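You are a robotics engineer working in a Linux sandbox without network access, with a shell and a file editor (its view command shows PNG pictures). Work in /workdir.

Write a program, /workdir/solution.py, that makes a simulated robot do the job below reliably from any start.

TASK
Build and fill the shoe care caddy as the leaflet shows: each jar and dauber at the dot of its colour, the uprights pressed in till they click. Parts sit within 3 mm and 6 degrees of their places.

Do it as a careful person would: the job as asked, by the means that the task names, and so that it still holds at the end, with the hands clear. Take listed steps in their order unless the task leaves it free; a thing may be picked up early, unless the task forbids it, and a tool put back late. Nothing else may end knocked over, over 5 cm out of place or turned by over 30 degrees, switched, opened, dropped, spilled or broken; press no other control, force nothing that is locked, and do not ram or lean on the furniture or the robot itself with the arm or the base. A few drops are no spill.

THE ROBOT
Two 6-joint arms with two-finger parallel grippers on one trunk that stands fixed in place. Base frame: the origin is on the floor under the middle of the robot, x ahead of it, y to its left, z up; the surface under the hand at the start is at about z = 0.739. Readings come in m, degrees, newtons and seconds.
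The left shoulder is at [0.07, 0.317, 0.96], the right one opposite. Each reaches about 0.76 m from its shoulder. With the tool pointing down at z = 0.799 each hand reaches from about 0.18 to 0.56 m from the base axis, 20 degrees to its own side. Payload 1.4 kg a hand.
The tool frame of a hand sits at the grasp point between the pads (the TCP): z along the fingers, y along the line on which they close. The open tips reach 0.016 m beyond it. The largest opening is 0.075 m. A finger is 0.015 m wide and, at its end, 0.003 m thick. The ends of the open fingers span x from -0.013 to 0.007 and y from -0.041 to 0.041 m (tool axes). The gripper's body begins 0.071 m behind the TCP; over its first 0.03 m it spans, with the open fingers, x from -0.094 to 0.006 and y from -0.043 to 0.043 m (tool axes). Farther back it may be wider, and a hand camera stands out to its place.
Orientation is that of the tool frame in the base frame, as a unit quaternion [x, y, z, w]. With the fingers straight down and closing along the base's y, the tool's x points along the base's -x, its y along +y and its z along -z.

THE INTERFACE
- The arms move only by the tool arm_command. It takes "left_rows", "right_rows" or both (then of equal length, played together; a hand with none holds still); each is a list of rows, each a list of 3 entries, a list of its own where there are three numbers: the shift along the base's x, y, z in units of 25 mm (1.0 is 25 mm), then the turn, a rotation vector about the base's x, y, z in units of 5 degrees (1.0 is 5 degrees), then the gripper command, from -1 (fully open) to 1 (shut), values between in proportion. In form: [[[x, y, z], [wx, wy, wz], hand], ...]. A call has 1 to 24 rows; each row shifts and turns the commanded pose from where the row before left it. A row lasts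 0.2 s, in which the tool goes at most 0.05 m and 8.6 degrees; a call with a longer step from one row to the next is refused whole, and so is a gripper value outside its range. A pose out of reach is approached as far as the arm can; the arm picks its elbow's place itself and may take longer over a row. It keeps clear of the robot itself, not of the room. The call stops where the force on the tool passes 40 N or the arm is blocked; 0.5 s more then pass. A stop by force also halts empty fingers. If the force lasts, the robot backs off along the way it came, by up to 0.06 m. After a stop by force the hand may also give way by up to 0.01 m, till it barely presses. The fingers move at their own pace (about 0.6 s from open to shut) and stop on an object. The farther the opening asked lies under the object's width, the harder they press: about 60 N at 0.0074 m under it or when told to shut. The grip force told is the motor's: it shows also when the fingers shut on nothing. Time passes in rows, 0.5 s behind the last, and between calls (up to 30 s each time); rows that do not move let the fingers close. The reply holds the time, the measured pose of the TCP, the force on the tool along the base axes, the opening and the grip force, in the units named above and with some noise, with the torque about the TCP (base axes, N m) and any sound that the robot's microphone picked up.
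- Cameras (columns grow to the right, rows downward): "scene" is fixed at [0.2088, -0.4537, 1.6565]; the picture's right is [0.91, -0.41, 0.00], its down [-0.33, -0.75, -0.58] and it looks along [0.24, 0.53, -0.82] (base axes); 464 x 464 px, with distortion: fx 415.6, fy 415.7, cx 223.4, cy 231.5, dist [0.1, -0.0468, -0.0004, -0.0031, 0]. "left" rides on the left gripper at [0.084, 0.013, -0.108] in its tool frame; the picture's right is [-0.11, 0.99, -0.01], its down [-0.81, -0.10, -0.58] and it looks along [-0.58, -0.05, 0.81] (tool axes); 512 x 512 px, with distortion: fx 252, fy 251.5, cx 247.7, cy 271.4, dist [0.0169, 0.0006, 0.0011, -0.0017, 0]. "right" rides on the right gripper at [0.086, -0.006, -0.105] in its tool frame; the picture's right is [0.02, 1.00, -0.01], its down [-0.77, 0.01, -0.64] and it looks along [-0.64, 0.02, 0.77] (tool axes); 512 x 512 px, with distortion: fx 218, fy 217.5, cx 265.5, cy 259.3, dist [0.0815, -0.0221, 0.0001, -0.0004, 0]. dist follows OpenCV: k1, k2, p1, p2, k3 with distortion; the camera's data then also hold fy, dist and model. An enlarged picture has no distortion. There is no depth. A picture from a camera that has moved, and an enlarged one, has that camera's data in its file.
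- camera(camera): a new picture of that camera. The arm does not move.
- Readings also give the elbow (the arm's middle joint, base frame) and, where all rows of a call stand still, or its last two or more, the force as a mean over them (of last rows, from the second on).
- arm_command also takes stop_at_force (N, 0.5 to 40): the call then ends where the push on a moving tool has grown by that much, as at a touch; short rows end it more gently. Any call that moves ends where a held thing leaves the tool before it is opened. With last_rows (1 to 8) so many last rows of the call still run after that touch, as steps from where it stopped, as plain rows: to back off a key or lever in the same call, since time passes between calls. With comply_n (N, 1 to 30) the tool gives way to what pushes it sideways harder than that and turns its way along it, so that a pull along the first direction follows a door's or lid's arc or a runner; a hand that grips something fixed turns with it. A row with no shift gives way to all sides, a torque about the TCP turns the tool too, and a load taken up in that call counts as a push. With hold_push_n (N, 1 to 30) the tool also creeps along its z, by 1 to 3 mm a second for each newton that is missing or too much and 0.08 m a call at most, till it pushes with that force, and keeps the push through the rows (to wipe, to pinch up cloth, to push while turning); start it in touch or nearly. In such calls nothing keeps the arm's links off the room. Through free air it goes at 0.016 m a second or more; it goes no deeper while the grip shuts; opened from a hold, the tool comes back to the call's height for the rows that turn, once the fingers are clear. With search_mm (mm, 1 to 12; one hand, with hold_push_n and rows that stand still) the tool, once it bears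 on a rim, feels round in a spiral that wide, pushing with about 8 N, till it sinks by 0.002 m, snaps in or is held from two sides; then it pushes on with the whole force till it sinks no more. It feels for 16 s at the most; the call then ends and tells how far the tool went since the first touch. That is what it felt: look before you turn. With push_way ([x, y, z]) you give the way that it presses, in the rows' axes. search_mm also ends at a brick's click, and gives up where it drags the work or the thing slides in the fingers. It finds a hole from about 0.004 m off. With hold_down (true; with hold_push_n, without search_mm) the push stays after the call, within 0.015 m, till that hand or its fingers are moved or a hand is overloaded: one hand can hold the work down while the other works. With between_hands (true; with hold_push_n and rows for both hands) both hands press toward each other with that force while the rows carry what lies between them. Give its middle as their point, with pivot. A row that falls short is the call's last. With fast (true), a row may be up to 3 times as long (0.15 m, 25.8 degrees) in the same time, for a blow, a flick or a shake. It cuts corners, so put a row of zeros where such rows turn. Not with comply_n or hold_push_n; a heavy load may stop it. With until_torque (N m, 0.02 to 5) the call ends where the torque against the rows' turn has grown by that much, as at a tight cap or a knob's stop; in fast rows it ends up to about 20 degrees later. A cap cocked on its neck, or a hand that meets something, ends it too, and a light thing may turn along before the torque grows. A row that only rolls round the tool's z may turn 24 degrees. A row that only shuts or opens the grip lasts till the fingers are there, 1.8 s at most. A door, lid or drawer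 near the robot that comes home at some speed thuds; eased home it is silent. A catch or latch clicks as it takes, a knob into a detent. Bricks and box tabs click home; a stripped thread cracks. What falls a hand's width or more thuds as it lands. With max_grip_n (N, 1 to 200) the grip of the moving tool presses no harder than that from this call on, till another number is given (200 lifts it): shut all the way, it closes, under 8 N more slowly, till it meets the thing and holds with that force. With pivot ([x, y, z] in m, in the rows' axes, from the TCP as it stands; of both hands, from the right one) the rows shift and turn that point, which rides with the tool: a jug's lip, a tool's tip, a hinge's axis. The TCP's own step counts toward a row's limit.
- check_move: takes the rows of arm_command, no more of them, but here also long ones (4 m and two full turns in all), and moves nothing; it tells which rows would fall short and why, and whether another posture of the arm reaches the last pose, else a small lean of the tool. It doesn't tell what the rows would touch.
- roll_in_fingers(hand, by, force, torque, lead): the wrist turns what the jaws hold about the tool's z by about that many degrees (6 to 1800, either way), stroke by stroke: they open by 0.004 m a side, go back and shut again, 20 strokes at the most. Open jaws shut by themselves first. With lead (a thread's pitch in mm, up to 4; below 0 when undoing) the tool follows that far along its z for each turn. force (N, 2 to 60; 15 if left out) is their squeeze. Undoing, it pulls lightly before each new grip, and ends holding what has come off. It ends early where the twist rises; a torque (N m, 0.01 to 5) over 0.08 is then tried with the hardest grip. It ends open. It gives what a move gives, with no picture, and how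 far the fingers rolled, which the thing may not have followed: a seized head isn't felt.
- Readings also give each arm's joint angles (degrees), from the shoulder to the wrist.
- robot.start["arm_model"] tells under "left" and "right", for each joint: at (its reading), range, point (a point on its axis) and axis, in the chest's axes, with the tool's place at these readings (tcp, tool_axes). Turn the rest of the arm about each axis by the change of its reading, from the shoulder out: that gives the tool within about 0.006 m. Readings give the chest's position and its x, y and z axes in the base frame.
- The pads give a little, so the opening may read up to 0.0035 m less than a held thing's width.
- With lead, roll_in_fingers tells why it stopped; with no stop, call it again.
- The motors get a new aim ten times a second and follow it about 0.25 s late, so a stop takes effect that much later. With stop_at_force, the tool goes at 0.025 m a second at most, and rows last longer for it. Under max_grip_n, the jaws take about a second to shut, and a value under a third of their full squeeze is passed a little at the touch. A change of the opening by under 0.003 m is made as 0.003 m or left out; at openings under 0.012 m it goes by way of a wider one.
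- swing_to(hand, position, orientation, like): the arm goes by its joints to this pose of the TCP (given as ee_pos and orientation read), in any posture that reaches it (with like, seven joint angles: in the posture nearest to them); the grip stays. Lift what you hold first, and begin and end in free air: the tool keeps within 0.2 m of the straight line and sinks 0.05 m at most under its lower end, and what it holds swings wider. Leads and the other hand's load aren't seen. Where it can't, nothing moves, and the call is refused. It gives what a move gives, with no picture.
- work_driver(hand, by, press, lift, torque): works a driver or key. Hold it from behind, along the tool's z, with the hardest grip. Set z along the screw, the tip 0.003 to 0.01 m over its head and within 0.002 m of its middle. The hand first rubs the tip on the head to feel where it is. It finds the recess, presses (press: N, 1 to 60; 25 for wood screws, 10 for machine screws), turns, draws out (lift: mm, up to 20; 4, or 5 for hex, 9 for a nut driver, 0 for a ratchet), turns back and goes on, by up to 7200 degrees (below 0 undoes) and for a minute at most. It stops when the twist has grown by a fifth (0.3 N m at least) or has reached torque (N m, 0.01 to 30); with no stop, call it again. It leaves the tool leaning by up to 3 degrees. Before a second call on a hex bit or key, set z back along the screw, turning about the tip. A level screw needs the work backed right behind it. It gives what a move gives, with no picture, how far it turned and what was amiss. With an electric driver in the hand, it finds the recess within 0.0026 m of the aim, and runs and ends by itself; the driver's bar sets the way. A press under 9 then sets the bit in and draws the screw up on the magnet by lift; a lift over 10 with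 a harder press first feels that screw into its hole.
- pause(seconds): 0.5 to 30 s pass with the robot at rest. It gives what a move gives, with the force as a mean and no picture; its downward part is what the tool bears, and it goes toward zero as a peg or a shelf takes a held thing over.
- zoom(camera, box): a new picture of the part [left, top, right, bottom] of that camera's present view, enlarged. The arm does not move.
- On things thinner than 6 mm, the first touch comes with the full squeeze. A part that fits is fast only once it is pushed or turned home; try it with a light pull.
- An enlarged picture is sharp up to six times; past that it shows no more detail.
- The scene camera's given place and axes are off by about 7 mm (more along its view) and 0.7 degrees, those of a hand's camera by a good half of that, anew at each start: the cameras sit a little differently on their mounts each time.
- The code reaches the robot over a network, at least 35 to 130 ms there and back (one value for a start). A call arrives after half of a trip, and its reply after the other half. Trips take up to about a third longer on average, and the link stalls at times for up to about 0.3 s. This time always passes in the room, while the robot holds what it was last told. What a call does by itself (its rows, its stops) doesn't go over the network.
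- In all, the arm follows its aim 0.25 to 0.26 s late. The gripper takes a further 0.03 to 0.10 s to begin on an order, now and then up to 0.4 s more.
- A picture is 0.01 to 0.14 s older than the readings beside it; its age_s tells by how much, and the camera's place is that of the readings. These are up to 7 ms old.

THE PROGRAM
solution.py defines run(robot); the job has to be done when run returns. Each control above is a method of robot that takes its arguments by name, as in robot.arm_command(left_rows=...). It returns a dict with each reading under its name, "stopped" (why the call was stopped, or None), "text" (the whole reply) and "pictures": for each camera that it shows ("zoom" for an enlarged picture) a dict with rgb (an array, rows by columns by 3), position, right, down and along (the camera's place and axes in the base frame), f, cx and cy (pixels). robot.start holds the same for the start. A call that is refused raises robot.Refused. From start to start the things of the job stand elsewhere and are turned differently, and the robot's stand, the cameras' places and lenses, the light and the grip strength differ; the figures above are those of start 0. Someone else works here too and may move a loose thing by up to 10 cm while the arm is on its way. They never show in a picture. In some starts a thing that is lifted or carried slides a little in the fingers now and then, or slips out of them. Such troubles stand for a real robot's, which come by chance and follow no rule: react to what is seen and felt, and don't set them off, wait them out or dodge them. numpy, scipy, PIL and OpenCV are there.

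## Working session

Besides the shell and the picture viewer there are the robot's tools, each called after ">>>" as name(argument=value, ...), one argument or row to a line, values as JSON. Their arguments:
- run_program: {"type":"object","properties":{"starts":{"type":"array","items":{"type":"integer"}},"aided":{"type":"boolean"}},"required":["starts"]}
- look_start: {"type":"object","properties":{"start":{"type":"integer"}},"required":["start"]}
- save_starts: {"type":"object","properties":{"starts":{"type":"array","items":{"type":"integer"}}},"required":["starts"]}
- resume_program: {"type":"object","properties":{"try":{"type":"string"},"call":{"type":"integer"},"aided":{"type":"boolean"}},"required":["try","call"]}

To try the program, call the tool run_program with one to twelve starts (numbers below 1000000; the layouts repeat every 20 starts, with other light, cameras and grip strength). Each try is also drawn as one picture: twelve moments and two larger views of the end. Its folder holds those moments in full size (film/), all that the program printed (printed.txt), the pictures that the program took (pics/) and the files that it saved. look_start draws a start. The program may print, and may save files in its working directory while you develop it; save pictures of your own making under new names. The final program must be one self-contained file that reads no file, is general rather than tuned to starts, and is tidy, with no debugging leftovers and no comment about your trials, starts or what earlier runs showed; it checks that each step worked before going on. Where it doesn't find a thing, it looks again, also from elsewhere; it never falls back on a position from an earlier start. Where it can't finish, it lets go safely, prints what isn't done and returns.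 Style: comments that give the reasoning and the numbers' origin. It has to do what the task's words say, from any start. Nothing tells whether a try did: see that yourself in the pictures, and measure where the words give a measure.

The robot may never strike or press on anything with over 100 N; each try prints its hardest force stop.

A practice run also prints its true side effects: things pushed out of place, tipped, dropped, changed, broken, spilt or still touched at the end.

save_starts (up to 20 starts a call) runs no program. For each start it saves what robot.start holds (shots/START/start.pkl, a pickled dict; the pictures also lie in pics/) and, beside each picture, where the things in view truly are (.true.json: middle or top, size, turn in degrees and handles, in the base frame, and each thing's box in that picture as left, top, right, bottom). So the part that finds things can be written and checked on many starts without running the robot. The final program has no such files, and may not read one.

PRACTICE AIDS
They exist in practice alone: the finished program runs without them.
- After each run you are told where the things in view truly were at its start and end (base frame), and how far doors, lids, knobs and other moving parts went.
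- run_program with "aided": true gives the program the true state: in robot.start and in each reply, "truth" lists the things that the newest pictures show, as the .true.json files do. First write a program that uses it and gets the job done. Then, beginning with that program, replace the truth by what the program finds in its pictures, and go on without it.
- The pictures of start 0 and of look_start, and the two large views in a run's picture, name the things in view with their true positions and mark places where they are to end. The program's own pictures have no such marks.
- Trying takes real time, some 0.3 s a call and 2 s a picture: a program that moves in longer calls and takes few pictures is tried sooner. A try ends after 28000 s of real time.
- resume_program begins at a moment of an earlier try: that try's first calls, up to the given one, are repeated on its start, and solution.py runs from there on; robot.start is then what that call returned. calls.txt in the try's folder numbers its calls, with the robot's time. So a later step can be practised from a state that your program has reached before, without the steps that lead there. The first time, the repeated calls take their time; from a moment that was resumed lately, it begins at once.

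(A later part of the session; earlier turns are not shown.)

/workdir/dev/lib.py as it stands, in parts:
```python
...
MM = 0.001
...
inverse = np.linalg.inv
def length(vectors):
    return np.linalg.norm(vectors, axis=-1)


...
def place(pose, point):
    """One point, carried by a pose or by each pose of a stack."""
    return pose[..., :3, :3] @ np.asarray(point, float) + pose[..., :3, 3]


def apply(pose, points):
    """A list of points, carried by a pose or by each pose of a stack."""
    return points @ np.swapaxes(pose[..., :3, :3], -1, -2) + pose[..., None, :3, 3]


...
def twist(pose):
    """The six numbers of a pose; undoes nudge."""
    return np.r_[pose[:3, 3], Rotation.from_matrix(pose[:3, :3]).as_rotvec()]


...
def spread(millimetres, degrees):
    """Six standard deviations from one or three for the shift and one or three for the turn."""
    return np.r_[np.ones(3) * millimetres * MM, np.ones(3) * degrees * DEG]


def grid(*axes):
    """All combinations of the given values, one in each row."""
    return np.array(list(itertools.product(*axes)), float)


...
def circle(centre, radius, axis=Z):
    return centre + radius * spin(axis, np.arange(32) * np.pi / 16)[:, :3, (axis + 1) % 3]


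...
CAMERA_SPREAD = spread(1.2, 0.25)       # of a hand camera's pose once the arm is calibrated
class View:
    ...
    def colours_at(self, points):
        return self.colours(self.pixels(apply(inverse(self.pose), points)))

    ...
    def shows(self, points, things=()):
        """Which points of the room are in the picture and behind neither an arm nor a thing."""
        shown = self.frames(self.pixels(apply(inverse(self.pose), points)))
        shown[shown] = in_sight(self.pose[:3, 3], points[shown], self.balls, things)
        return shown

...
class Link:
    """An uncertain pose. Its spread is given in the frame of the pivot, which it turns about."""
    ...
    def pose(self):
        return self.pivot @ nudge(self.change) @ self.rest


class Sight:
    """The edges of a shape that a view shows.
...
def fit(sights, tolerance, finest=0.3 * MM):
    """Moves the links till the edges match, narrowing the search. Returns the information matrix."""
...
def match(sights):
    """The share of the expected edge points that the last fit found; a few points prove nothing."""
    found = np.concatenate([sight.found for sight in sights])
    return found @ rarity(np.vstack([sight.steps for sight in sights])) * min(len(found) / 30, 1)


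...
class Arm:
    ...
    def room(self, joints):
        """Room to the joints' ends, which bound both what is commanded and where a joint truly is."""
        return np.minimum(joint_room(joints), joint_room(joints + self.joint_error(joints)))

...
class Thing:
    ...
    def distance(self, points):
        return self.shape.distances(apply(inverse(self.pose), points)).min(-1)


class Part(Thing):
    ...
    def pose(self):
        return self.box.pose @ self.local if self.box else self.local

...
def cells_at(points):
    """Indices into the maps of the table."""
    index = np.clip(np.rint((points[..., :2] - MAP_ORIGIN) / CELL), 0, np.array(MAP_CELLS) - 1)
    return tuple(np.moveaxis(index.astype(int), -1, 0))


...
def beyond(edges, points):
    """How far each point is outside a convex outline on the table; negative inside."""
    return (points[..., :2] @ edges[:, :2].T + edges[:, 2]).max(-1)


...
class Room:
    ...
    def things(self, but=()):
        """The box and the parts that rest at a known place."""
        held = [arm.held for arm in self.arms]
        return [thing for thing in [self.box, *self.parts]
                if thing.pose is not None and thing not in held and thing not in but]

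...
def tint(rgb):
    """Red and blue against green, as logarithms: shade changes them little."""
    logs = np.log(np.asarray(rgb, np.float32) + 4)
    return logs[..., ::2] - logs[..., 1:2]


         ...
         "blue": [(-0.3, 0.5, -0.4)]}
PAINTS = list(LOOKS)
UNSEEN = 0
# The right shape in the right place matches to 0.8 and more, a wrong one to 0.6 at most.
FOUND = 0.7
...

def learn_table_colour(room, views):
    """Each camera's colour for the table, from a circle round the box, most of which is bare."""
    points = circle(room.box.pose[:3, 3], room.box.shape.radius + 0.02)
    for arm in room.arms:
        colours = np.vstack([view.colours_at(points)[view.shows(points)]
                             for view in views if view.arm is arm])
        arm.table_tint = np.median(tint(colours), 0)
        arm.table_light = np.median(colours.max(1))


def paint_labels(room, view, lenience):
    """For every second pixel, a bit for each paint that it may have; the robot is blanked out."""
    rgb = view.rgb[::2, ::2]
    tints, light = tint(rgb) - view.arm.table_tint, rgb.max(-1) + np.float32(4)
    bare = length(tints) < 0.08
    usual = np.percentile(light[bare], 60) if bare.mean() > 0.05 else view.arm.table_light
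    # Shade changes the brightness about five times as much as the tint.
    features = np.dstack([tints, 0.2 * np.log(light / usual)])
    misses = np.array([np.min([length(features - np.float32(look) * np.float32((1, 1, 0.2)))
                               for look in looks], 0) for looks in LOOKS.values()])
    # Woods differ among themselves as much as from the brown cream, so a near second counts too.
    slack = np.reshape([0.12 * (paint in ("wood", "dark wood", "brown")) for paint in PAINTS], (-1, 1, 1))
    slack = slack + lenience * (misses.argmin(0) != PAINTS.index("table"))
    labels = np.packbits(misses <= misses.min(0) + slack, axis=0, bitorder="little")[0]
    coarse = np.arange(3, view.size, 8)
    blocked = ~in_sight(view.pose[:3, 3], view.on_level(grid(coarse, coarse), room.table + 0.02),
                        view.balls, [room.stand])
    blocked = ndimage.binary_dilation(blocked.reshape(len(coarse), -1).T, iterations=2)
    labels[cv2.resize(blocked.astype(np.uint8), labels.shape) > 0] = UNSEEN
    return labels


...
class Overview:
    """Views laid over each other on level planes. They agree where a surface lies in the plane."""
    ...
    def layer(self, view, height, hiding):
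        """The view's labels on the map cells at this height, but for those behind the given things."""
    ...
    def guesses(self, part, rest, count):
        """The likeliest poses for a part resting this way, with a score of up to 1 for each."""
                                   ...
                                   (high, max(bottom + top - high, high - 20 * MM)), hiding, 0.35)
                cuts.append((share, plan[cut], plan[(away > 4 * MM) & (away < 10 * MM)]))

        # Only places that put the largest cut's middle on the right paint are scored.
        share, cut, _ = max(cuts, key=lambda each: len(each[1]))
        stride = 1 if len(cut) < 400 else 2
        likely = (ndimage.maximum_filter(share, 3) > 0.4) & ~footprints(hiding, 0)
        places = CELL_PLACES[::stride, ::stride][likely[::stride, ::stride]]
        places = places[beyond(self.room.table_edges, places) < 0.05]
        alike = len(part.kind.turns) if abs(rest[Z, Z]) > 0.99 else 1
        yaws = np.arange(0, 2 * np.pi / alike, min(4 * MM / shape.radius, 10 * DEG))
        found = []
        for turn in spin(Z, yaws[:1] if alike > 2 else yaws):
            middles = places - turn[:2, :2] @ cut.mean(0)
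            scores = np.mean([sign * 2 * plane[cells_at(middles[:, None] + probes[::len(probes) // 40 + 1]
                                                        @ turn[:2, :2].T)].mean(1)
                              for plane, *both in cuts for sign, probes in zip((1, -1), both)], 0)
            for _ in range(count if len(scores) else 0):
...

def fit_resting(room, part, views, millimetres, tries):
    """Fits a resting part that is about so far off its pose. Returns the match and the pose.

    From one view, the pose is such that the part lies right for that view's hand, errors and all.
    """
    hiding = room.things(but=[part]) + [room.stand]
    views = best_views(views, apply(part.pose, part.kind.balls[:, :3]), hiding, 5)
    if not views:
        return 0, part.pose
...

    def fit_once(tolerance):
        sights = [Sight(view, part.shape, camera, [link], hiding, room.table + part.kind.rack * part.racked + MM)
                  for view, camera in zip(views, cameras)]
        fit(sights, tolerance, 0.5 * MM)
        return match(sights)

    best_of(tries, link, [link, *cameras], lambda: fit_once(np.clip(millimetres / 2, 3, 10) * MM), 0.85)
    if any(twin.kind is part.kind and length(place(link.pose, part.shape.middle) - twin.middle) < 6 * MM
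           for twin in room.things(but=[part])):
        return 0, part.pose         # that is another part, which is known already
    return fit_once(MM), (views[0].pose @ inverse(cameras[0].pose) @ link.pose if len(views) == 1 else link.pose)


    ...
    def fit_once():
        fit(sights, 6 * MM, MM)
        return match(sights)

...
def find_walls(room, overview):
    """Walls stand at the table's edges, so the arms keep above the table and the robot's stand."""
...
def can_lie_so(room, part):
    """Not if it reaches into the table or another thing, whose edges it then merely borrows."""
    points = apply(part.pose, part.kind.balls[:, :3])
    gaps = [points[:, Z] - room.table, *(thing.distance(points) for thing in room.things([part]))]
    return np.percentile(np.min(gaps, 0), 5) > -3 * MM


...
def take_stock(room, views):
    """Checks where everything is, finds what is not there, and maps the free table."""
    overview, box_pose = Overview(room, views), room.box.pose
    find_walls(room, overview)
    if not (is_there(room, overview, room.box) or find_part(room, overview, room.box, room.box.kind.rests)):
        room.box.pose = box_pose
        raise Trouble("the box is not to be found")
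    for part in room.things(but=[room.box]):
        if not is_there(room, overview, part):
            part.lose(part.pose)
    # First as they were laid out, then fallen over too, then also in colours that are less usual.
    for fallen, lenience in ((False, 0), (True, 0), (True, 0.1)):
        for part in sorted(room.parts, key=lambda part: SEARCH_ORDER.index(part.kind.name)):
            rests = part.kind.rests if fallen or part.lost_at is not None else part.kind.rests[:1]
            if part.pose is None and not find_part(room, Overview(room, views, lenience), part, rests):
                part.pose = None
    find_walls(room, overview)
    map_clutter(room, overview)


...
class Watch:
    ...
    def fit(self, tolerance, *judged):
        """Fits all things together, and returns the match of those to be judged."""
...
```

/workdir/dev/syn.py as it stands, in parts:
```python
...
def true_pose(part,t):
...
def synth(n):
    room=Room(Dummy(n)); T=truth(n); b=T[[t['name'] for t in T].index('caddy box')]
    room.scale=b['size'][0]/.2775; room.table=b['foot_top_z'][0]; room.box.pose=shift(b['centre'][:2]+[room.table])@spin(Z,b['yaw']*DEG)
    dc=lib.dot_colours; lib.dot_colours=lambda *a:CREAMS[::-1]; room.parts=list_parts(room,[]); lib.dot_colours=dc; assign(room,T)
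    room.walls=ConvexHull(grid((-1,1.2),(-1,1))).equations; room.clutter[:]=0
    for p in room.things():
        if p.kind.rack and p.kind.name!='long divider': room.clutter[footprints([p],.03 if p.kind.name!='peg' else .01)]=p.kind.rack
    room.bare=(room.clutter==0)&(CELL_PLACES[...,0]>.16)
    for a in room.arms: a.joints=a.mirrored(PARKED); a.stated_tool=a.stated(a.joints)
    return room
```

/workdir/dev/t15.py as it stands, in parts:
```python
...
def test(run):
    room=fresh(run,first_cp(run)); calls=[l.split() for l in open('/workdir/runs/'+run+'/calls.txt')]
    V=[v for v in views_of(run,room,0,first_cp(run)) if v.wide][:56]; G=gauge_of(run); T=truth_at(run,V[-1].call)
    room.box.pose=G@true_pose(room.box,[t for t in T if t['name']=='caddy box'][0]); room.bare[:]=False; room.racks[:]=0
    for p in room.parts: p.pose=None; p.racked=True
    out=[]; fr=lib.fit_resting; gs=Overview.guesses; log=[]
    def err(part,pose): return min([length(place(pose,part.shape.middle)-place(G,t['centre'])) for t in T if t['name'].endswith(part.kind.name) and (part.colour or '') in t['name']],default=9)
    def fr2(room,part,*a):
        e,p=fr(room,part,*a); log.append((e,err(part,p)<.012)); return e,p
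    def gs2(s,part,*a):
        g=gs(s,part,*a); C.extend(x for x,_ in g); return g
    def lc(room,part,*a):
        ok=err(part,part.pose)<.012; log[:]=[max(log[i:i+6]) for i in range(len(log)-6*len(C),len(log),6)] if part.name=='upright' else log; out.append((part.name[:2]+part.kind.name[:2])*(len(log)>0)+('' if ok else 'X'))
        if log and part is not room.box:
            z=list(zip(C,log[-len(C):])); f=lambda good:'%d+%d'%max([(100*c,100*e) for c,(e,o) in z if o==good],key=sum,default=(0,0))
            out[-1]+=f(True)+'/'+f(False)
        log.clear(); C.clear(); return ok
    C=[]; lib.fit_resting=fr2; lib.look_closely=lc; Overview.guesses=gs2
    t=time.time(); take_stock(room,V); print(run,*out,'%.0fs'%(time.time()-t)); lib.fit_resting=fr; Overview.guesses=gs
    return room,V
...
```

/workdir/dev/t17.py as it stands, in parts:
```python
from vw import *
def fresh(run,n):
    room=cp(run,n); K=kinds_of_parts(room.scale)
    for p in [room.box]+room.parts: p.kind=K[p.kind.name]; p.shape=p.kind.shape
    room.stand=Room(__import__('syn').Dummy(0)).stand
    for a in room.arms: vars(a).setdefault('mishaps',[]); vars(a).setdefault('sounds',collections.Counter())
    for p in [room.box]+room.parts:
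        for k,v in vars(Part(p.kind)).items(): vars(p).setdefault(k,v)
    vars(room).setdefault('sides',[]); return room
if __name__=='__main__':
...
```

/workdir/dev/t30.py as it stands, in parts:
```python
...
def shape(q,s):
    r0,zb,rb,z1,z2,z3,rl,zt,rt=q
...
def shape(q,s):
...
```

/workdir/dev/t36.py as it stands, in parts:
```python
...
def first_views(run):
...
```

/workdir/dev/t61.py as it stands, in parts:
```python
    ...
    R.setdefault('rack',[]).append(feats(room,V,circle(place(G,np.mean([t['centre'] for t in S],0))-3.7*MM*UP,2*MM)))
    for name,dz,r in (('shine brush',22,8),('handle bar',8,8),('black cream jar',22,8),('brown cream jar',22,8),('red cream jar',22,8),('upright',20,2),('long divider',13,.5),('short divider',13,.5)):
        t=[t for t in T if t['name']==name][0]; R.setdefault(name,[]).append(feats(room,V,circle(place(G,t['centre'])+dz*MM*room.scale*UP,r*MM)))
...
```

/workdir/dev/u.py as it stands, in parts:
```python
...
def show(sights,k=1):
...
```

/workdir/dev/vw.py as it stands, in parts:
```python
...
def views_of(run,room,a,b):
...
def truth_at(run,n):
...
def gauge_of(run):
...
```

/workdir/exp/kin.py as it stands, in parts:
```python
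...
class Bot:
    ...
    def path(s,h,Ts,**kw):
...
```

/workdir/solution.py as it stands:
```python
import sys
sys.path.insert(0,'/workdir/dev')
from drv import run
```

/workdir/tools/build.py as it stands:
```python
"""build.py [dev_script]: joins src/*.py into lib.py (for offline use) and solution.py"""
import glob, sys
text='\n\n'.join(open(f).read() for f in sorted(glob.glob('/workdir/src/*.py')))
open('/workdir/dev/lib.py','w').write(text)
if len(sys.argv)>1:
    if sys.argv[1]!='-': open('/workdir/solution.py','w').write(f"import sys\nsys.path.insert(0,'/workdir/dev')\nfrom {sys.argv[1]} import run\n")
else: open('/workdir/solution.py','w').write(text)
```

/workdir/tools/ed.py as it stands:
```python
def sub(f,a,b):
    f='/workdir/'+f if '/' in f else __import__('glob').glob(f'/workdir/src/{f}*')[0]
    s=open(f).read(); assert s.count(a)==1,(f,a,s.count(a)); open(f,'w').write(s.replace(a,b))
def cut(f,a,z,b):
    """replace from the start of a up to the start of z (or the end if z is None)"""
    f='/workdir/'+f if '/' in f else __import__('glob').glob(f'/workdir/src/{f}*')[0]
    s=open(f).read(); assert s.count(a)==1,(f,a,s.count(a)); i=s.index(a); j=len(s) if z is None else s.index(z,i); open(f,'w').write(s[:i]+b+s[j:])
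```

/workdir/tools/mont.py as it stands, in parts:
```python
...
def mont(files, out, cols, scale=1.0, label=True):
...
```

View /workdir/tmp/a.png

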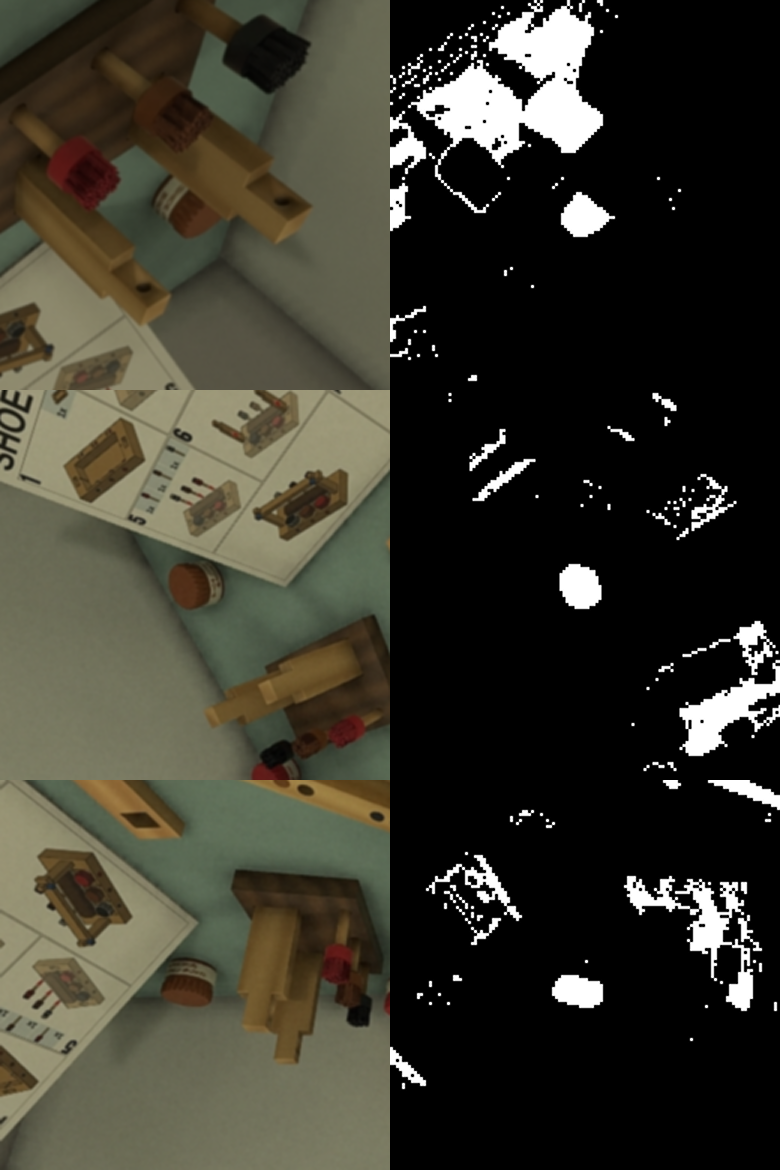

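```bash
cd /workdir/dev; cat > t62.py <<'E'
from t36 import *
from syn import true_pose
run=sys.argv[1]; room,V=first_views(run); G=gauge_of(run); T=truth_at(run,V[-1].call)
room.box.pose=G@true_pose(room.box,[t for t in T if t['name']=='caddy box'][0])
t=[t for t in T if t['name']=='brown cream jar'][0]; c=place(G,t['centre']); print(c,len(V))
part=[p for p in room.parts if p.name=='brown jar'][0]
keep={p:p.pose for p in room.parts}
for p in room.parts: p.pose=None
room.bare[:]=False; room.sides=[]
ov=Overview(room,V); find_walls(room,ov); print('beyond',beyond(room.table_edges,c[None,:2]))
for p in room.parts:
    if p.name in('upright','bar','brush'): p.pose=keep[p]
h=room.things([part]); cell=cells_at(c)
print(''.join('.' if (L:=[ov.layer(v,room.table+z,h)[cell] for z in (.041,.028)]) and 0 in L else 'B' if all(l>>PAINTS.index('brown')&1 for l in L) else 'x' for v in V))
print([(round(s,2),p[:2,3]) for s,p in ov.guesses(part,part.kind.rests[0],6)])
E
python t62.py 040_start62
```

```text
[0.76 0.33 0.75] 56
beyond [0.1]
...................BB......BB.B...B....B...B........B...
[(np.float32(0.3), array([0.54, 0.29])), (np.float32(0.23), array([0.52, 0.23])), (np.float32(0.23), array([0.55, 0.3 ])), (np.float32(0.22), array([0.54, 0.24])), (np.float32(0.19), array([ 0.67, -0.09])), (np.float32(0.18), array([0.69, 0.11]))]
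```

```bash
cd /workdir/dev; cat > t63.py <<'E'
from t36 import *
from u import show
from mont import mont
run='040_start62'; room,V=first_views(run)
L,a,b=room.parts[:3]
for p in (a,b): print(twist(inverse(L.pose)@p.pose)/spread(1,1),p.racked,p.askew,[L.distance(apply(p.pose,s.mean(0)[None]))*1000 for s in p.shape.solids])
W=[v for v in views_of(run,room,0,303) if not v.wide and v.shows(b.corners).all()]
print([v.call for v in W])
S=[Sight(v,b.shape,Link(v.pose,CAMERA_SPREAD),[Link(b.pose,spread(1,1))],room.things([b])) for v in W[-4:]]
fit(S,MM,.5*MM); print(match(S)); mont(show(S),'/workdir/tmp/a.png',2)
E
python t63.py
```

```text
[-0.02 82.42  0.78  0.06 -0.22 90.11] True False [array([79.98]), array([79.95]), array([79.9])]
[66.01  0.56  0.57  0.84 -1.23 89.97] True False [array([-2.19]), array([-2.36]), array([-1.41])]
[6, 8, 18, 27, 36, 53, 180, 183, 255, 257]
0.9038465135638631
```

View /workdir/tmp/a.png

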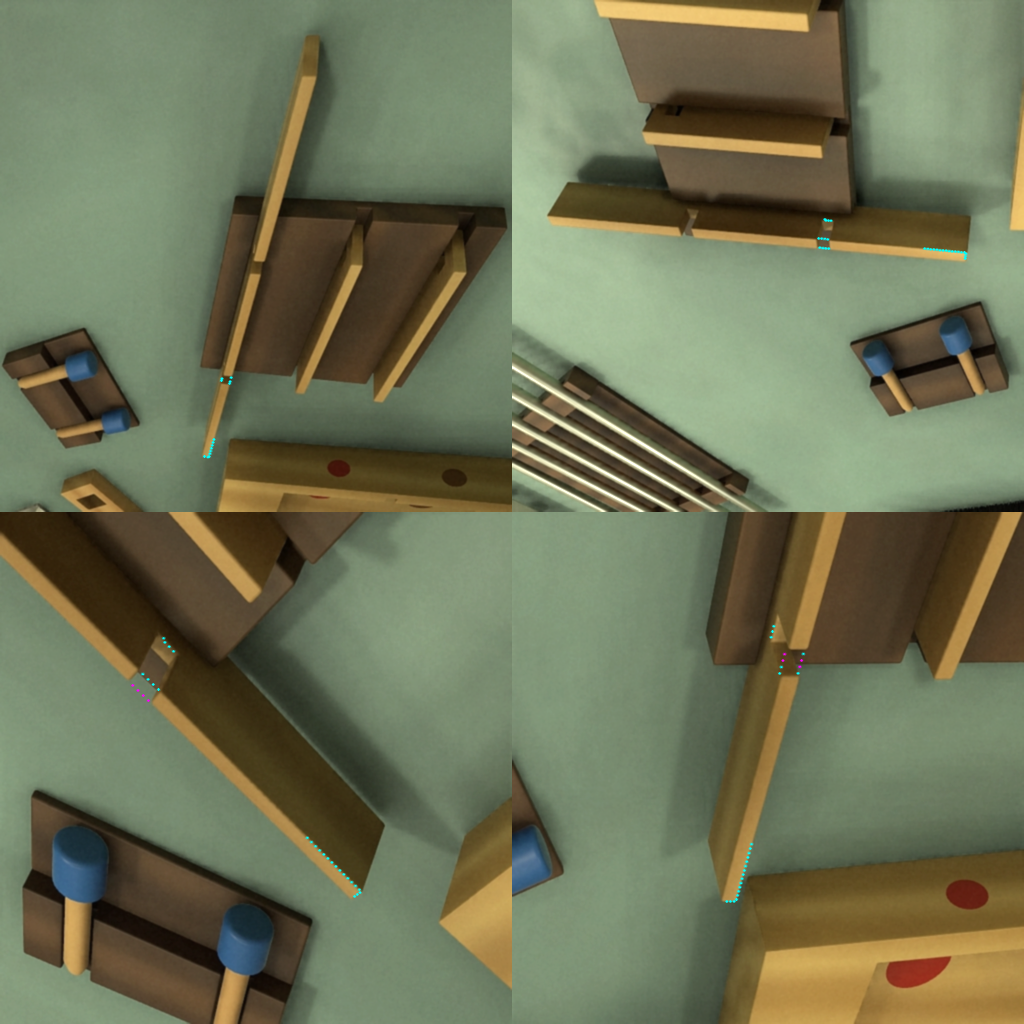

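```bash
cd /workdir; grep -n "table_tint\|table_light" src/*.py dev/t17.py; cat > tmp/e.py <<'E'
import sys; sys.path.insert(0,'tools')
from ed import *
cut('60','def learn_table_colour','def paint_labels','''def learn_table_colour(room, views):
    """Each camera's colour for the table, from a circle round the box, most of which is bare."""
    round_box = circle(room.box.pose[:3, 3], room.box.shape.radius + 0.02)
    box_rim = apply(room.box.pose, grid((-120, 120), (-60, -50, 30, 50), [BOX_HEIGHT]) * room.scale * MM)
    for arm in room.arms:
        table, wood = (np.vstack([view.colours_at(points)[view.shows(points)] for view in views if view.arm is arm])
                       for points in (round_box, box_rim))
        arm.table_tint = np.median(tint(table), 0)
        arm.table_light = np.median(table.max(1))
        # The table's own colour varies as much as the box's, so half of their mismatch is laid to it.
        arm.tint_bias = (np.median(tint(wood), 0) - arm.table_tint - BOX_TINT) / 2


''')
sub('60','PAINTS = list(LOOKS)\n','PAINTS = list(LOOKS)\nBOX_TINT = (0.4, -0.26)\n')
cut('60','    misses = np.array([np.min([length(features','    labels = np.packbits','''    unbiased = features - np.float32((*view.arm.tint_bias, 0))
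    misses = np.array([np.min([length((features if paint == "table" else unbiased) - look)
                               for look in np.float32(np.multiply(looks, (1, 1, 0.2)))], 0)
                       for paint, looks in LOOKS.items()])
    # Woods differ among themselves as much as from the brown cream, so a near second counts too.
    slack = np.reshape([0.12 * (paint in ("wood", "dark wood", "brown")) for paint in PAINTS], (-1, 1, 1))
    slack = np.maximum(slack + lenience * (misses.argmin(0) != PAINTS.index("table")), 0)
''')
sub('60','''        places = places[beyond(self.room.table_edges, places) < 0.05]
''','''        # The table is known only as far as it was seen, and tall things may hide a corner of it.
        places = places[beyond(self.room.table_edges, places) < 0.15]
''')
cut('60','    if any(twin.kind is part.kind and length','    return fit_once(MM)','''    if is_taken(room, part, link.pose):
        return 0, part.pose
''')
sub('60','def fit_resting(','''def is_taken(room, part, pose):
    """Whether this pose puts the part on its known twin or inside another thing, whose edges it borrows."""
    cores = apply(pose, np.array([solid.mean(0) for solid in part.shape.solids]))
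    return any(np.mean(thing.distance(cores) < 0) > 0.6
               or thing.kind is part.kind and length(place(pose, part.shape.middle) - thing.middle) < 6 * MM
               for thing in room.things(but=[part]))


def fit_resting(''')
sub('60','''"""Not if it reaches into the table or another thing, whose edges it then merely borrows."""''','''"""Not if it reaches into the table or another thing."""''')
sub('60','''    # First as they were laid out, then fallen over too, then also in colours that are less usual.
    for fallen, lenience in ((False, 0), (True, 0), (True, 0.1)):''','''    # First as they were laid out; then fallen over too, with colours told apart strictly and loosely.
    for fallen, lenience in ((False, 0), (True, -0.1), (True, 0.1)):''')
sub('dev/t17.py',"    vars(room).setdefault('sides',[])","    for a in room.arms: vars(a).setdefault('tint_bias',np.zeros(2))\n    vars(room).setdefault('sides',[])")
sub('dev/t15.py',"    for p in room.parts: p.pose=None; p.racked=True","    learn_table_colour(room,V); print(*[a.tint_bias.round(2) for a in room.arms],end=' ')\n    for p in room.parts: p.pose=None; p.racked=True; p.refuted=[]")
E
python tmp/e.py; cat src/40_arm.py
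```

```text
src/60_find.py:30:        arm.table_tint = np.median(tint(colours), 0)
src/60_find.py:31:        arm.table_light = np.median(colours.max(1))
src/60_find.py:37:    tints, light = tint(rgb) - view.arm.table_tint, rgb.max(-1) + np.float32(4)
src/60_find.py:39:    usual = np.percentile(light[bare], 60) if bare.mean() > 0.05 else view.arm.table_light
# ------------------------------------------------------------------------------------------------
# The arms. Axes, lengths and ranges are those of robot.start["arm_model"], with the angles counted
# from the posture that has the upper arm upright and the forearm and the hand straight ahead.
# ------------------------------------------------------------------------------------------------
JOINT_AXES = (Z, Y, Y, Y, Z, X)
JOINT_STEPS = ((0, 0, 0), (0.02, 0, 0), (0, 0, 0.264), (0.245, 0, 0.06), (0.074, 0, 0),
               (0.0353, 0, 0))
WRIST_TO_TOOL = shift((0.131, 0, -0.044)) @ spin(Y, 90 * DEG)
JOINT_LOW = np.array([-148, -88, -68, -88, -88, -118]) * DEG    # at -76 the elbow is straight
JOINT_HIGH = np.array([148, 118, 85, 88, 88, 118]) * DEG
# N m per radian: the force readings against the joints' give when the tool bears on something.
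JOINT_STIFFNESS = np.array([80.0, 80.0, 80.0, 10.0, 10.0, 10.0])
# What the calibration finds: the joints' offsets, their give under the arm's own weight (per N m,
# behind the motors' readings), the pose of the arm's foot and that of the camera on its bracket.
# The usual values and their spreads come from fitting this model to measured camera poses.
OFFSETS, GIVE, FOOT, BRACKET = slice(0, 6), slice(6, 10), slice(10, 16), slice(16, 22)
USUAL_CALIBRATION = np.r_[np.zeros(6), 0.05, 0.05, 0.35, 0.85, 0, 0, 0, 0, -0.8, np.zeros(7)] * DEG
CALIBRATION_SPREAD = np.r_[np.array([0.8, 0.8, 0.8, 3, 2, 3, 0.03, 0.05, 0.3, 0.3]) * DEG,
                           spread((9, 2, 2), (0.25, 0.6, 0.01)), spread(4, 0.4)]


def finger_balls():
    """Balls (x, y, z, radius) that fill one finger, in the tool's frame with the pad on y = 0."""
    # Height along the tool, back edge and thickness in mm, from a side view of the finger.
    outline = ((14.5, -6, 3), (8, -11, 4.5), (0, -17, 6), (-10, -25, 9), (-21, -35, 13),
               (-33, -48, 17), (-46, -72, 21), (-60, -92, 24))
    return np.array([(x, thick / 2, z, thick / 2) for z, back, thick in outline
                     for x in np.linspace(back + thick / 2, 6.5 - thick / 2,
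                                          int((6.5 - back) / max(thick, 6.5)) + 1)]) * MM


FINGER_BALLS = finger_balls()
# The gripper's body as the robot's description gives it, its motor and the camera's stalk.
HAND_BALLS = np.vstack([grid((-80, -56, -32, -8), (-28, 0, 28), [-80], [20]),
                        grid([-44], [0], (-112, -140, -166), [35]),
                        grid((10, 30, 50, 70), [0], [-120], [9])]) * MM
# By the joint whose frame they ride on: upper arm, forearm, wrist motor.
LINK_BALLS = {1: grid([0], [0], (50, 105, 160, 215, 264), [48]) * MM,
              2: np.array([(50, 0, 50, 48), (100, 0, 60, 44), (150, 0, 60, 44), (200, 0, 60, 44),
                           (245, 0, 60, 46)]) * MM,
              3: np.array([(30, 0, 35, 42), (74, 0, 62, 42)]) * MM}
FINGER_COUNT = 2 * len(FINGER_BALLS)
HAND_COUNT = FINGER_COUNT + len(HAND_BALLS) + 1


def joint_frames(foot, joints):
    """The frames of the six joints and of the tool."""
    frame, frames = foot, []
    for index, (axis, step) in enumerate(zip(JOINT_AXES, JOINT_STEPS)):
        frame = frame @ shift(step) @ spin(axis, joints[..., index])
        frames.append(frame)
    return frames + [frame @ WRIST_TO_TOOL]


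def solve_joints(foot, tool):
    """The joints for a tool pose, elbow up. Out of reach, the elbow comes out beyond its range."""
    wrist = inverse(foot) @ tool @ inverse(shift(JOINT_STEPS[5]) @ WRIST_TO_TOOL)
    x, y, z = np.moveaxis(wrist[..., :3, 3], -1, 0)
    swing = np.arctan2(y, x)
    turn = spin(Z, -swing) @ wrist
    pitch = np.arctan2(-turn[..., Z, X], turn[..., X, X])
    out = np.hypot(x, y) - JOINT_STEPS[1][X] - JOINT_STEPS[4][X] * np.cos(pitch)
    up = z + JOINT_STEPS[4][X] * np.sin(pitch)
    upper, fore = length(np.array(JOINT_STEPS[2:4]))
    bend = np.arccos(np.clip((out ** 2 + up ** 2 - upper ** 2 - fore ** 2) / (2 * upper * fore), -1, 1))
    lean = np.arctan2(out, up) - np.arctan2(fore * np.sin(bend), upper + fore * np.cos(bend))
    elbow = bend - np.arctan2(JOINT_STEPS[3][X], JOINT_STEPS[3][Z])
    return np.stack([swing, lean, elbow, pitch - lean - elbow,
                     np.arcsin(np.clip(turn[..., Y, X], -1, 1)),
                     np.arctan2(-turn[..., Y, Z], turn[..., Y, Y])], -1)


def joint_room(joints):
    """How far the joint nearest to an end of its range is from it."""
    return np.minimum(joints - JOINT_LOW, JOINT_HIGH - joints).min(-1)


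def weight_torques(joints):
    """N m on the second to fifth joint, for estimated link masses of 1.5, 1, 0.8 and 0.7 kg."""
    lean, fore, pitch = np.moveaxis(np.cumsum(joints[..., 1:4], -1), -1, 0)
    wrist = (1 + 0.5 * np.cos(joints[..., 4])) * np.cos(pitch) + 0.2 * np.sin(pitch)
    elbow = wrist + 4.8 * np.cos(fore) + 1.4 * np.sin(fore)
    return np.stack([elbow + 8.4 * np.sin(lean), elbow, wrist,
                     -0.5 * np.sin(pitch) * np.sin(joints[..., 4])], -1)


def carry_balls(frame, balls):
    centres = apply(frame, balls[..., :3])
    return np.concatenate([centres, np.broadcast_to(balls[..., 3:], centres.shape[:-1] + (1,))], -1)


class Catches:
    """Counts by ear how many of the uprights' catches hold: each snaps as it takes, and pops as it lets go."""

    def __init__(self):
        self.holding = 0

    def listen(self, reply):
        words = re.findall("[a-z]+", " ".join(re.findall("^heard.*", reply["text"], re.MULTILINE)))
        self.holding += words.count("snap") + words.count("click") - words.count("pop")


class Arm:
    """One arm. Joints are as its motors read them; poses are true ones, by the calibration."""

    def __init__(self, robot, name, catches):
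        self.robot, self.name, self.catches = robot, name, catches
        self.side = 1 if name == "left" else -1
        self.shoulder = np.array([0.06, 0.3 * self.side, 0.96])
        self.calibration = USUAL_CALIBRATION
        self.other = None
        self.held = None
        self.mishaps = []                   # the postures in which it was stopped or missed a part
        self.read(robot.start)
        self.aim = self.stated_tool         # the pose last commanded, which rows count from
        self.opening = WIDEST               # the opening last commanded
        picture = robot.start["pictures"][name]
        self.focal, self.centre = picture["f"], np.array([picture["cx"], picture["cy"]])
        self.picture_size = len(picture["rgb"])
        self.stated_mount = inverse(self.stated_tool) @ stated_camera(picture)

    def read(self, reply):
        angles = reply[f"{self.name}_joint angles"]
        self.joints = np.array([-self.side * angles[0], angles[1], angles[3] - 90, angles[4],
                                self.side * (angles[5] - 90), -self.side * angles[6]]) * DEG
        self.stated_tool = shift(reply[f"{self.name}_ee_pos"])
        self.stated_tool[:3, :3] = Rotation.from_quat(reply[f"{self.name}_orientation"]).as_matrix()
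        self.width = reply[f"{self.name}_grip_width"]
        self.wrench = np.array([reply[f"{self.name}_wrist_force"], reply[f"{self.name}_moment"]])

    def mishap(self, text):
        """The trouble to raise. Later plans shun this posture, so that the next try differs."""
        self.mishaps.append(self.joints)
        return Trouble(text)

    def shunned(self, joints):
        """How many mishaps there were in each posture, or near it."""
        apart = length(joints[..., None, :] - np.reshape(self.mishaps, (-1, 6)))
        return np.exp(-(apart / (25 * DEG)) ** 2).sum(-1)

    def mirrored(self, degrees):
        """Joints for this arm from angles that are written for the right one."""
        return np.asarray(degrees) * (-self.side, 1, 1, 1, -self.side, -self.side) * DEG

    @property
    def foot(self):
        return shift(self.shoulder) @ nudge(self.calibration[FOOT])

    def joint_error(self, joints):
        error = np.zeros(joints.shape) + self.calibration[OFFSETS]
        error[..., 1:5] += self.calibration[GIVE] * weight_torques(joints)
        return error

    def frames(self, joints):
        return joint_frames(self.foot, joints + self.joint_error(joints))

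    def stated(self, joints):
        """The tool's pose as the robot states it in this posture."""
        return joint_frames(shift(self.shoulder), joints)[-1]

    def joints_for(self, tool):
        true = solve_joints(self.foot, tool)
        return true - self.joint_error(true - self.calibration[OFFSETS])

    def room(self, joints):
        """Room to the joints' ends, which bound both what is commanded and where a joint truly is."""
        return np.minimum(joint_room(joints), joint_room(joints + self.joint_error(joints)))

    def correction(self, joints):
        """What turns a pose as the robot states it into the true one, in this posture."""
        return self.frames(joints)[-1] @ inverse(self.stated(joints))

    def true_camera(self, joints, stated):
        return self.correction(joints) @ stated @ nudge(self.calibration[BRACKET])

    @property
    def tool(self):
        return self.correction(self.joints) @ self.stated_tool

    @property
    def lead(self):
        """How far the command is ahead of the reading. The joints are springs, so it tells the push."""
        return difference(self.stated_tool, self.aim)

    def pressing(self, joints, force, moment=None):
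        """The pose to command so that the tool bears on something; without a moment, with its tips."""
        *frames, tool = joint_frames(shift(self.shoulder), joints)
        if moment is None:
            moment = np.cross(TIP * MM * tool[:3, Z], force)
        torques = [(np.cross((tool - frame)[:3, 3], force) + moment) @ frame[:3, axis]
                   for frame, axis in zip(frames, JOINT_AXES)]
        return self.stated(joints + torques / JOINT_STIFFNESS)

    def give_way(self, text):
        """Takes the push off the arm, and raises the trouble."""
        self.send(self.rows_to([self.stated_tool])[:24])
        raise self.mishap(text)

    @property
    def mount(self):
        return self.stated_mount @ nudge(self.calibration[BRACKET])

    def hand_balls(self, width):
        """Fingers, body and camera in the tool's frame, for one opening or for several."""
        camera = np.r_[place(self.mount, -12 * MM * UP), 15 * MM]
        balls = np.vstack([FINGER_BALLS, FINGER_BALLS * (1, -1, 1, 1), HAND_BALLS, camera])
        apart = np.zeros(balls.shape)
        apart[:FINGER_COUNT, Y] = np.sign(balls[:FINGER_COUNT, Y]) / 2
        return balls + np.multiply.outer(width, apart)

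    def balls(self, joints, width):
        """Balls that fill the hand, then the upper arm, the forearm and the wrist."""
        frames = self.frames(joints)
        return np.concatenate([carry_balls(frames[-1], self.hand_balls(width))]
                              + [carry_balls(frames[joint], balls)
                                 for joint, balls in LINK_BALLS.items()], -2)

    def load_balls(self, joints):
        return carry_balls(self.frames(joints)[-1] @ self.held.in_hand, self.held.kind.balls)

    def present_balls(self):
        """Balls that fill the arm where it is, with what it holds."""
        balls = self.balls(self.joints, self.width)
        return np.vstack([balls, self.load_balls(self.joints)]) if self.held else balls

    def rows_to(self, aims):
        """The rows that lead through these stated poses, as far as the joints go."""
        rows = []
        for aim in self.stated(np.clip(solve_joints(shift(self.shoulder), np.array(aims)),
                                       JOINT_LOW, JOINT_HIGH)):
            change = difference(self.aim, aim)
            # A little under the interface's limits for a row, 50 mm and 8.6 degrees.
            count = int(max(length(change[:3]) / 0.045, length(change[3:]) / (8 * DEG))) + 1
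            rows += [[(change[:3] / count / 0.025).tolist(), (change[3:] / count / (5 * DEG)).tolist(),
                      float(np.clip(1 - 2 * self.opening / WIDEST, -1, 1))]] * count
            self.aim = aim
        return rows

    def call(self, control, **arguments):
        try:
            reply = control(**arguments)
        except self.robot.Refused as refusal:
            self.aim = self.stated_tool
            raise self.mishap(f"the robot refused a call: {refusal}") from None
        self.catches.listen(reply)
        return reply

    def send(self, rows):
        """Returns why the robot dropped the rest of the rows, if it did."""
        reply = self.call(self.robot.arm_command, **{f"{self.name}_rows": rows})
        self.read(reply)
        self.other.read(reply)
        return reply["stopped"] or ("out of reach" in reply["text"] and "out of reach")

    def play(self, aims):
        rows = self.rows_to(aims)
        for first in range(0, len(rows), 24):
            if why := self.send(rows[first:first + 24]):
                # The command now stands somewhere short of the aim. A force beyond the joints'
                # friction tells where; else it is about where the arm is.
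                pull = -self.wrench * (length(self.wrench[0]) > 15)
                self.aim = self.pressing(self.joints, *pull)
                self.give_way(f"the {self.name} arm was stopped: {why}")

    def sweep(self, postures):
        """Goes through these postures along straight lines in joint space."""
        steps = joint_steps([self.joints, *postures], (3 if self.held else 5) * DEG)
        # Half a step at each end eases the soft joints into and out of the move.
        steps = np.vstack([steps[:2].mean(0), steps[1:-1], steps[-2:].mean(0), steps[-1]])
        self.play(self.stated(steps))
        # In free air the reading ends within 8 mm of the command. If it does not, the robot has
        # trimmed a command at the end of its reach, which it does without a word.
        if self.apart(self.stated_tool, self.aim) > 11 * MM:
            self.aim = self.stated_tool

    def glide(self, tool, step=8 * MM, share=1.0, rows=1):
        """Goes straight to a pose, or a share of the way, by at most a step in each row.

        The command keeps the lead that it has over the reading. That makes up for sag and friction,
        so each repeat comes closer.
        """
        change = share * difference(self.stated_tool, self.stated(self.joints_for(tool)))
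        rows = max(int(max(length(change[:3]) / step, length(change[3:]) / (4 * DEG))) + 1, rows)
        self.play([advance(self.aim, change * (row + 1) / rows) for row in range(rows)])

    @staticmethod
    def apart(tool, other):
        """How far two tool poses are apart; a turn counts as it does 50 mm from its axis."""
        return length(difference(tool, other) * (1, 1, 1, 0.05, 0.05, 0.05))

    def correct(self, tool):
        """The joints stick and then slip, so a small correction overshoots unless it is slow and short."""
        self.glide(tool, share=1.0 if self.apart(self.tool, tool) > 5 * MM else 0.6, rows=3)

    def settle(self, tool, tolerance=0.8 * MM):
        """Gets to a pose through free air: within the tolerance, or twice that if it keeps hunting."""
        free_lead = self.lead
        for allowed in np.linspace(1, 2, 9) * tolerance:
            if self.apart(self.tool, tool) < allowed:
                break
            self.correct(tool)
            # Friction alone changes the lead by up to 10 mm when the joints reverse.
            if length((self.lead - free_lead)[:3]) > 20 * MM:
                self.give_way(f"something holds the {self.name} hand back")

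    def set_jaws(self, opening):
        self.opening = min(opening, WIDEST)
        self.play([self.aim])

    def zoom(self, middle, half):
        half = int(np.clip(half, self.picture_size / 12, self.picture_size / 2))
        column, row = np.clip(middle, half, self.picture_size - half).astype(int).tolist()
        reply = self.call(self.robot.zoom, camera=self.name,
                          box=[column - half, row - half, column + half, row + half])
        return View(reply["pictures"]["zoom"], self)

    def look_at(self, points, margin):
        """A picture just wide enough for these points and a margin (m) round them."""
        local = apply(inverse(self.tool @ self.mount), points)
        depth = np.maximum(local[:, 2:], 0.03)
        pixels = np.vstack([(local[:, :2] + side * margin) / depth for side in (-1, 1)])
        pixels = np.clip(pixels * self.focal + self.centre, 0, self.picture_size)
        return self.zoom((pixels.min(0) + pixels.max(0)) / 2, np.ptp(pixels, axis=0).max() / 2)

    def look_round(self):
        """The two upper corners of the camera's view, enlarged; the gripper fills the rest."""
        return [self.zoom((column, 0), 0.29 * self.picture_size) for column in (0, self.picture_size)]


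def joint_steps(postures, step):
    """The postures with more in between, so that no joint turns by more than a step."""
    legs = [np.linspace(start, end, int(np.abs(end - start).max() / step) + 2)[1:]
            for start, end in zip(postures, postures[1:])]
    return np.vstack([postures[0], *legs])
```

```bash
cd /workdir; python tools/build.py -; cd dev; (python t15.py 040_start62 033_start43 032_start23 033_start47 033_start49 > ../tmp/o1.txt 2>&1 &) ; python t15.py 033_start42 033_start45 032_start39 032_start30 032_start21; sleep 20; cat ../tmp/o1.txt
```

```text
[-0.02 -0.02] [-0.01 -0.04] 032_start21 upup52+84/31+50 upup45+87/39+60 baba73+93/66+50 brbr81+89/64+44 blja71+82/31+55 brja81+86/40+38 reja79+89/19+56 blda55+88/32+38 brda59+88/23+41 reda69+91/16+26 lolo65+91/56+45 shsh81+92/54+56 shsh75+95/49+60 pepe78+89/34+47 pepe76+88/26+45 46s
[0.01 0.06] [0.02 0.04] 032_start30 upup53+86/22+37 upup46+88/35+33 baba83+93/78+50 brbr55+80/42+41 blja72+87/27+41 brja85+88/30+42 reja81+88/34+47 blda59+82/15+42 brda32+90/18+38 reda70+88/0+0 lolo66+86/63+59 shsh79+93/66+68 shsh73+90/62+67 pepe72+93/46+54 pepe72+91/46+41 60s
[-0.03 -0.02] [-0.02 -0.04] 032_start39 upup54+82/33+16 upup45+75/33+42 baba82+89/72+50 brbr79+86/58+46 blja76+80/23+33 brja79+83/37+32 reja81+82/33+31 blda50+79/31+35 brda57+82/27+22 reda62+79/0+0 lolo81+92/69+55 shsh86+91/65+55 shsh88+88/65+55 pepe75+85/48+45 pepe75+87/46+53 46s
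[0.03 0.05] [0.05 0.04] 033_start42 upup57+86/23+38 upup46+87/35+36 baba86+93/76+52 brbr62+87/45+51 blja87+85/36+39 brja85+86/36+53 reja89+90/31+37 blda58+86/25+31 brda48+84/29+44 reda68+92/0+0 lolo67+87/51+47 shsh80+92/53+57 shsh78+93/52+70 pepe76+91/29+53 pepe76+90/29+53 47s
[ 0.04 -0.01] [ 0.04 -0.  ] 033_start45 upup51+85/34+23 upup52+87/34+23 baba76+90/69+50 brbr62+89/45+55 blja72+84/23+46 brja77+83/52+38 reja84+85/29+23 blda70+85/39+35 brda56+80/33+42 reda68+86/25+39 lolo70+90/55+49 shsh80+89/55+60 shsh75+92/54+65 pepe68+90/45+51 pepe68+90/45+49 59s
[-0.02 -0.05] [-0.01 -0.09] 032_start23 upup53+84/31+28 upup40+86/31+28 baba80+91/73+57 brbr63+86/43+51 blja87+80/35+40 brja82+84/28+36 reja83+84/29+44 blda57+79/19+33 brda66+85/27+24 reda64+81/17+31 lolo71+86/59+49 shsh84+89/58+58 shsh81+88/55+61 pepe65+87/37+58 pepe59+81/35+59 55s
[-0.03 -0.04] [-0.02 -0.06] 033_start43 upup50+88/36+23 upup40+87/36+23 baba70+92/68+51 brbr62+86/46+47 blja84+86/36+41 brja79+83/35+38 reja82+86/22+41 blda50+83/17+27 brda65+85/15+44 reda57+85/0+0 lolo67+87/56+49 shsh84+89/63+62 shsh81+86/57+76 pepe62+90/48+61 pepe60+86/47+53 56s
[0.01 0.06] [0.03 0.04] 033_start47 upup56+87/39+41 upup51+88/35+40 baba84+93/77+49 brbr69+86/60+50 blja87+87/29+40 brja89+86/32+40 reja84+88/33+53 blda63+89/15+37 brda60+89/20+38 reda69+92/0+0 lolo62+87/53+49 shsh82+89/60+60 shsh76+91/55+56 pepe64+91/30+46 pepe68+91/30+49 38s
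[-0.02  0.07] [-0.01  0.07] 033_start49 upup57+85/28+46 upup44+88/17+29 baba85+94/76+49 brbr64+88/46+51 blja86+84/27+45 brja85+84/54+41 reja90+88/29+30 blda61+84/34+22 brda50+82/18+36 reda63+86/19+21 lolo76+93/66+56 shsh85+91/66+63 shsh84+88/63+62 pepe71+90/31+54 pepe71+90/31+51 48s
[-0.03 -0.06] [-0.02 -0.07] 040_start62 upup55+86/25+31 upup45+87/39+41 baba85+93/74+51 brbr66+88/42+50 blja89+88/37+54 brja83+87/37+47 reja87+90/33+38 blda62+87/24+53 brda54+83/19+29 reda67+93/0+0 lolo64+90/52+47 shsh68+86/50+60 shsh62+87/51+62 pepe75+93/32+55 pepe74+89/32+53 54s
```

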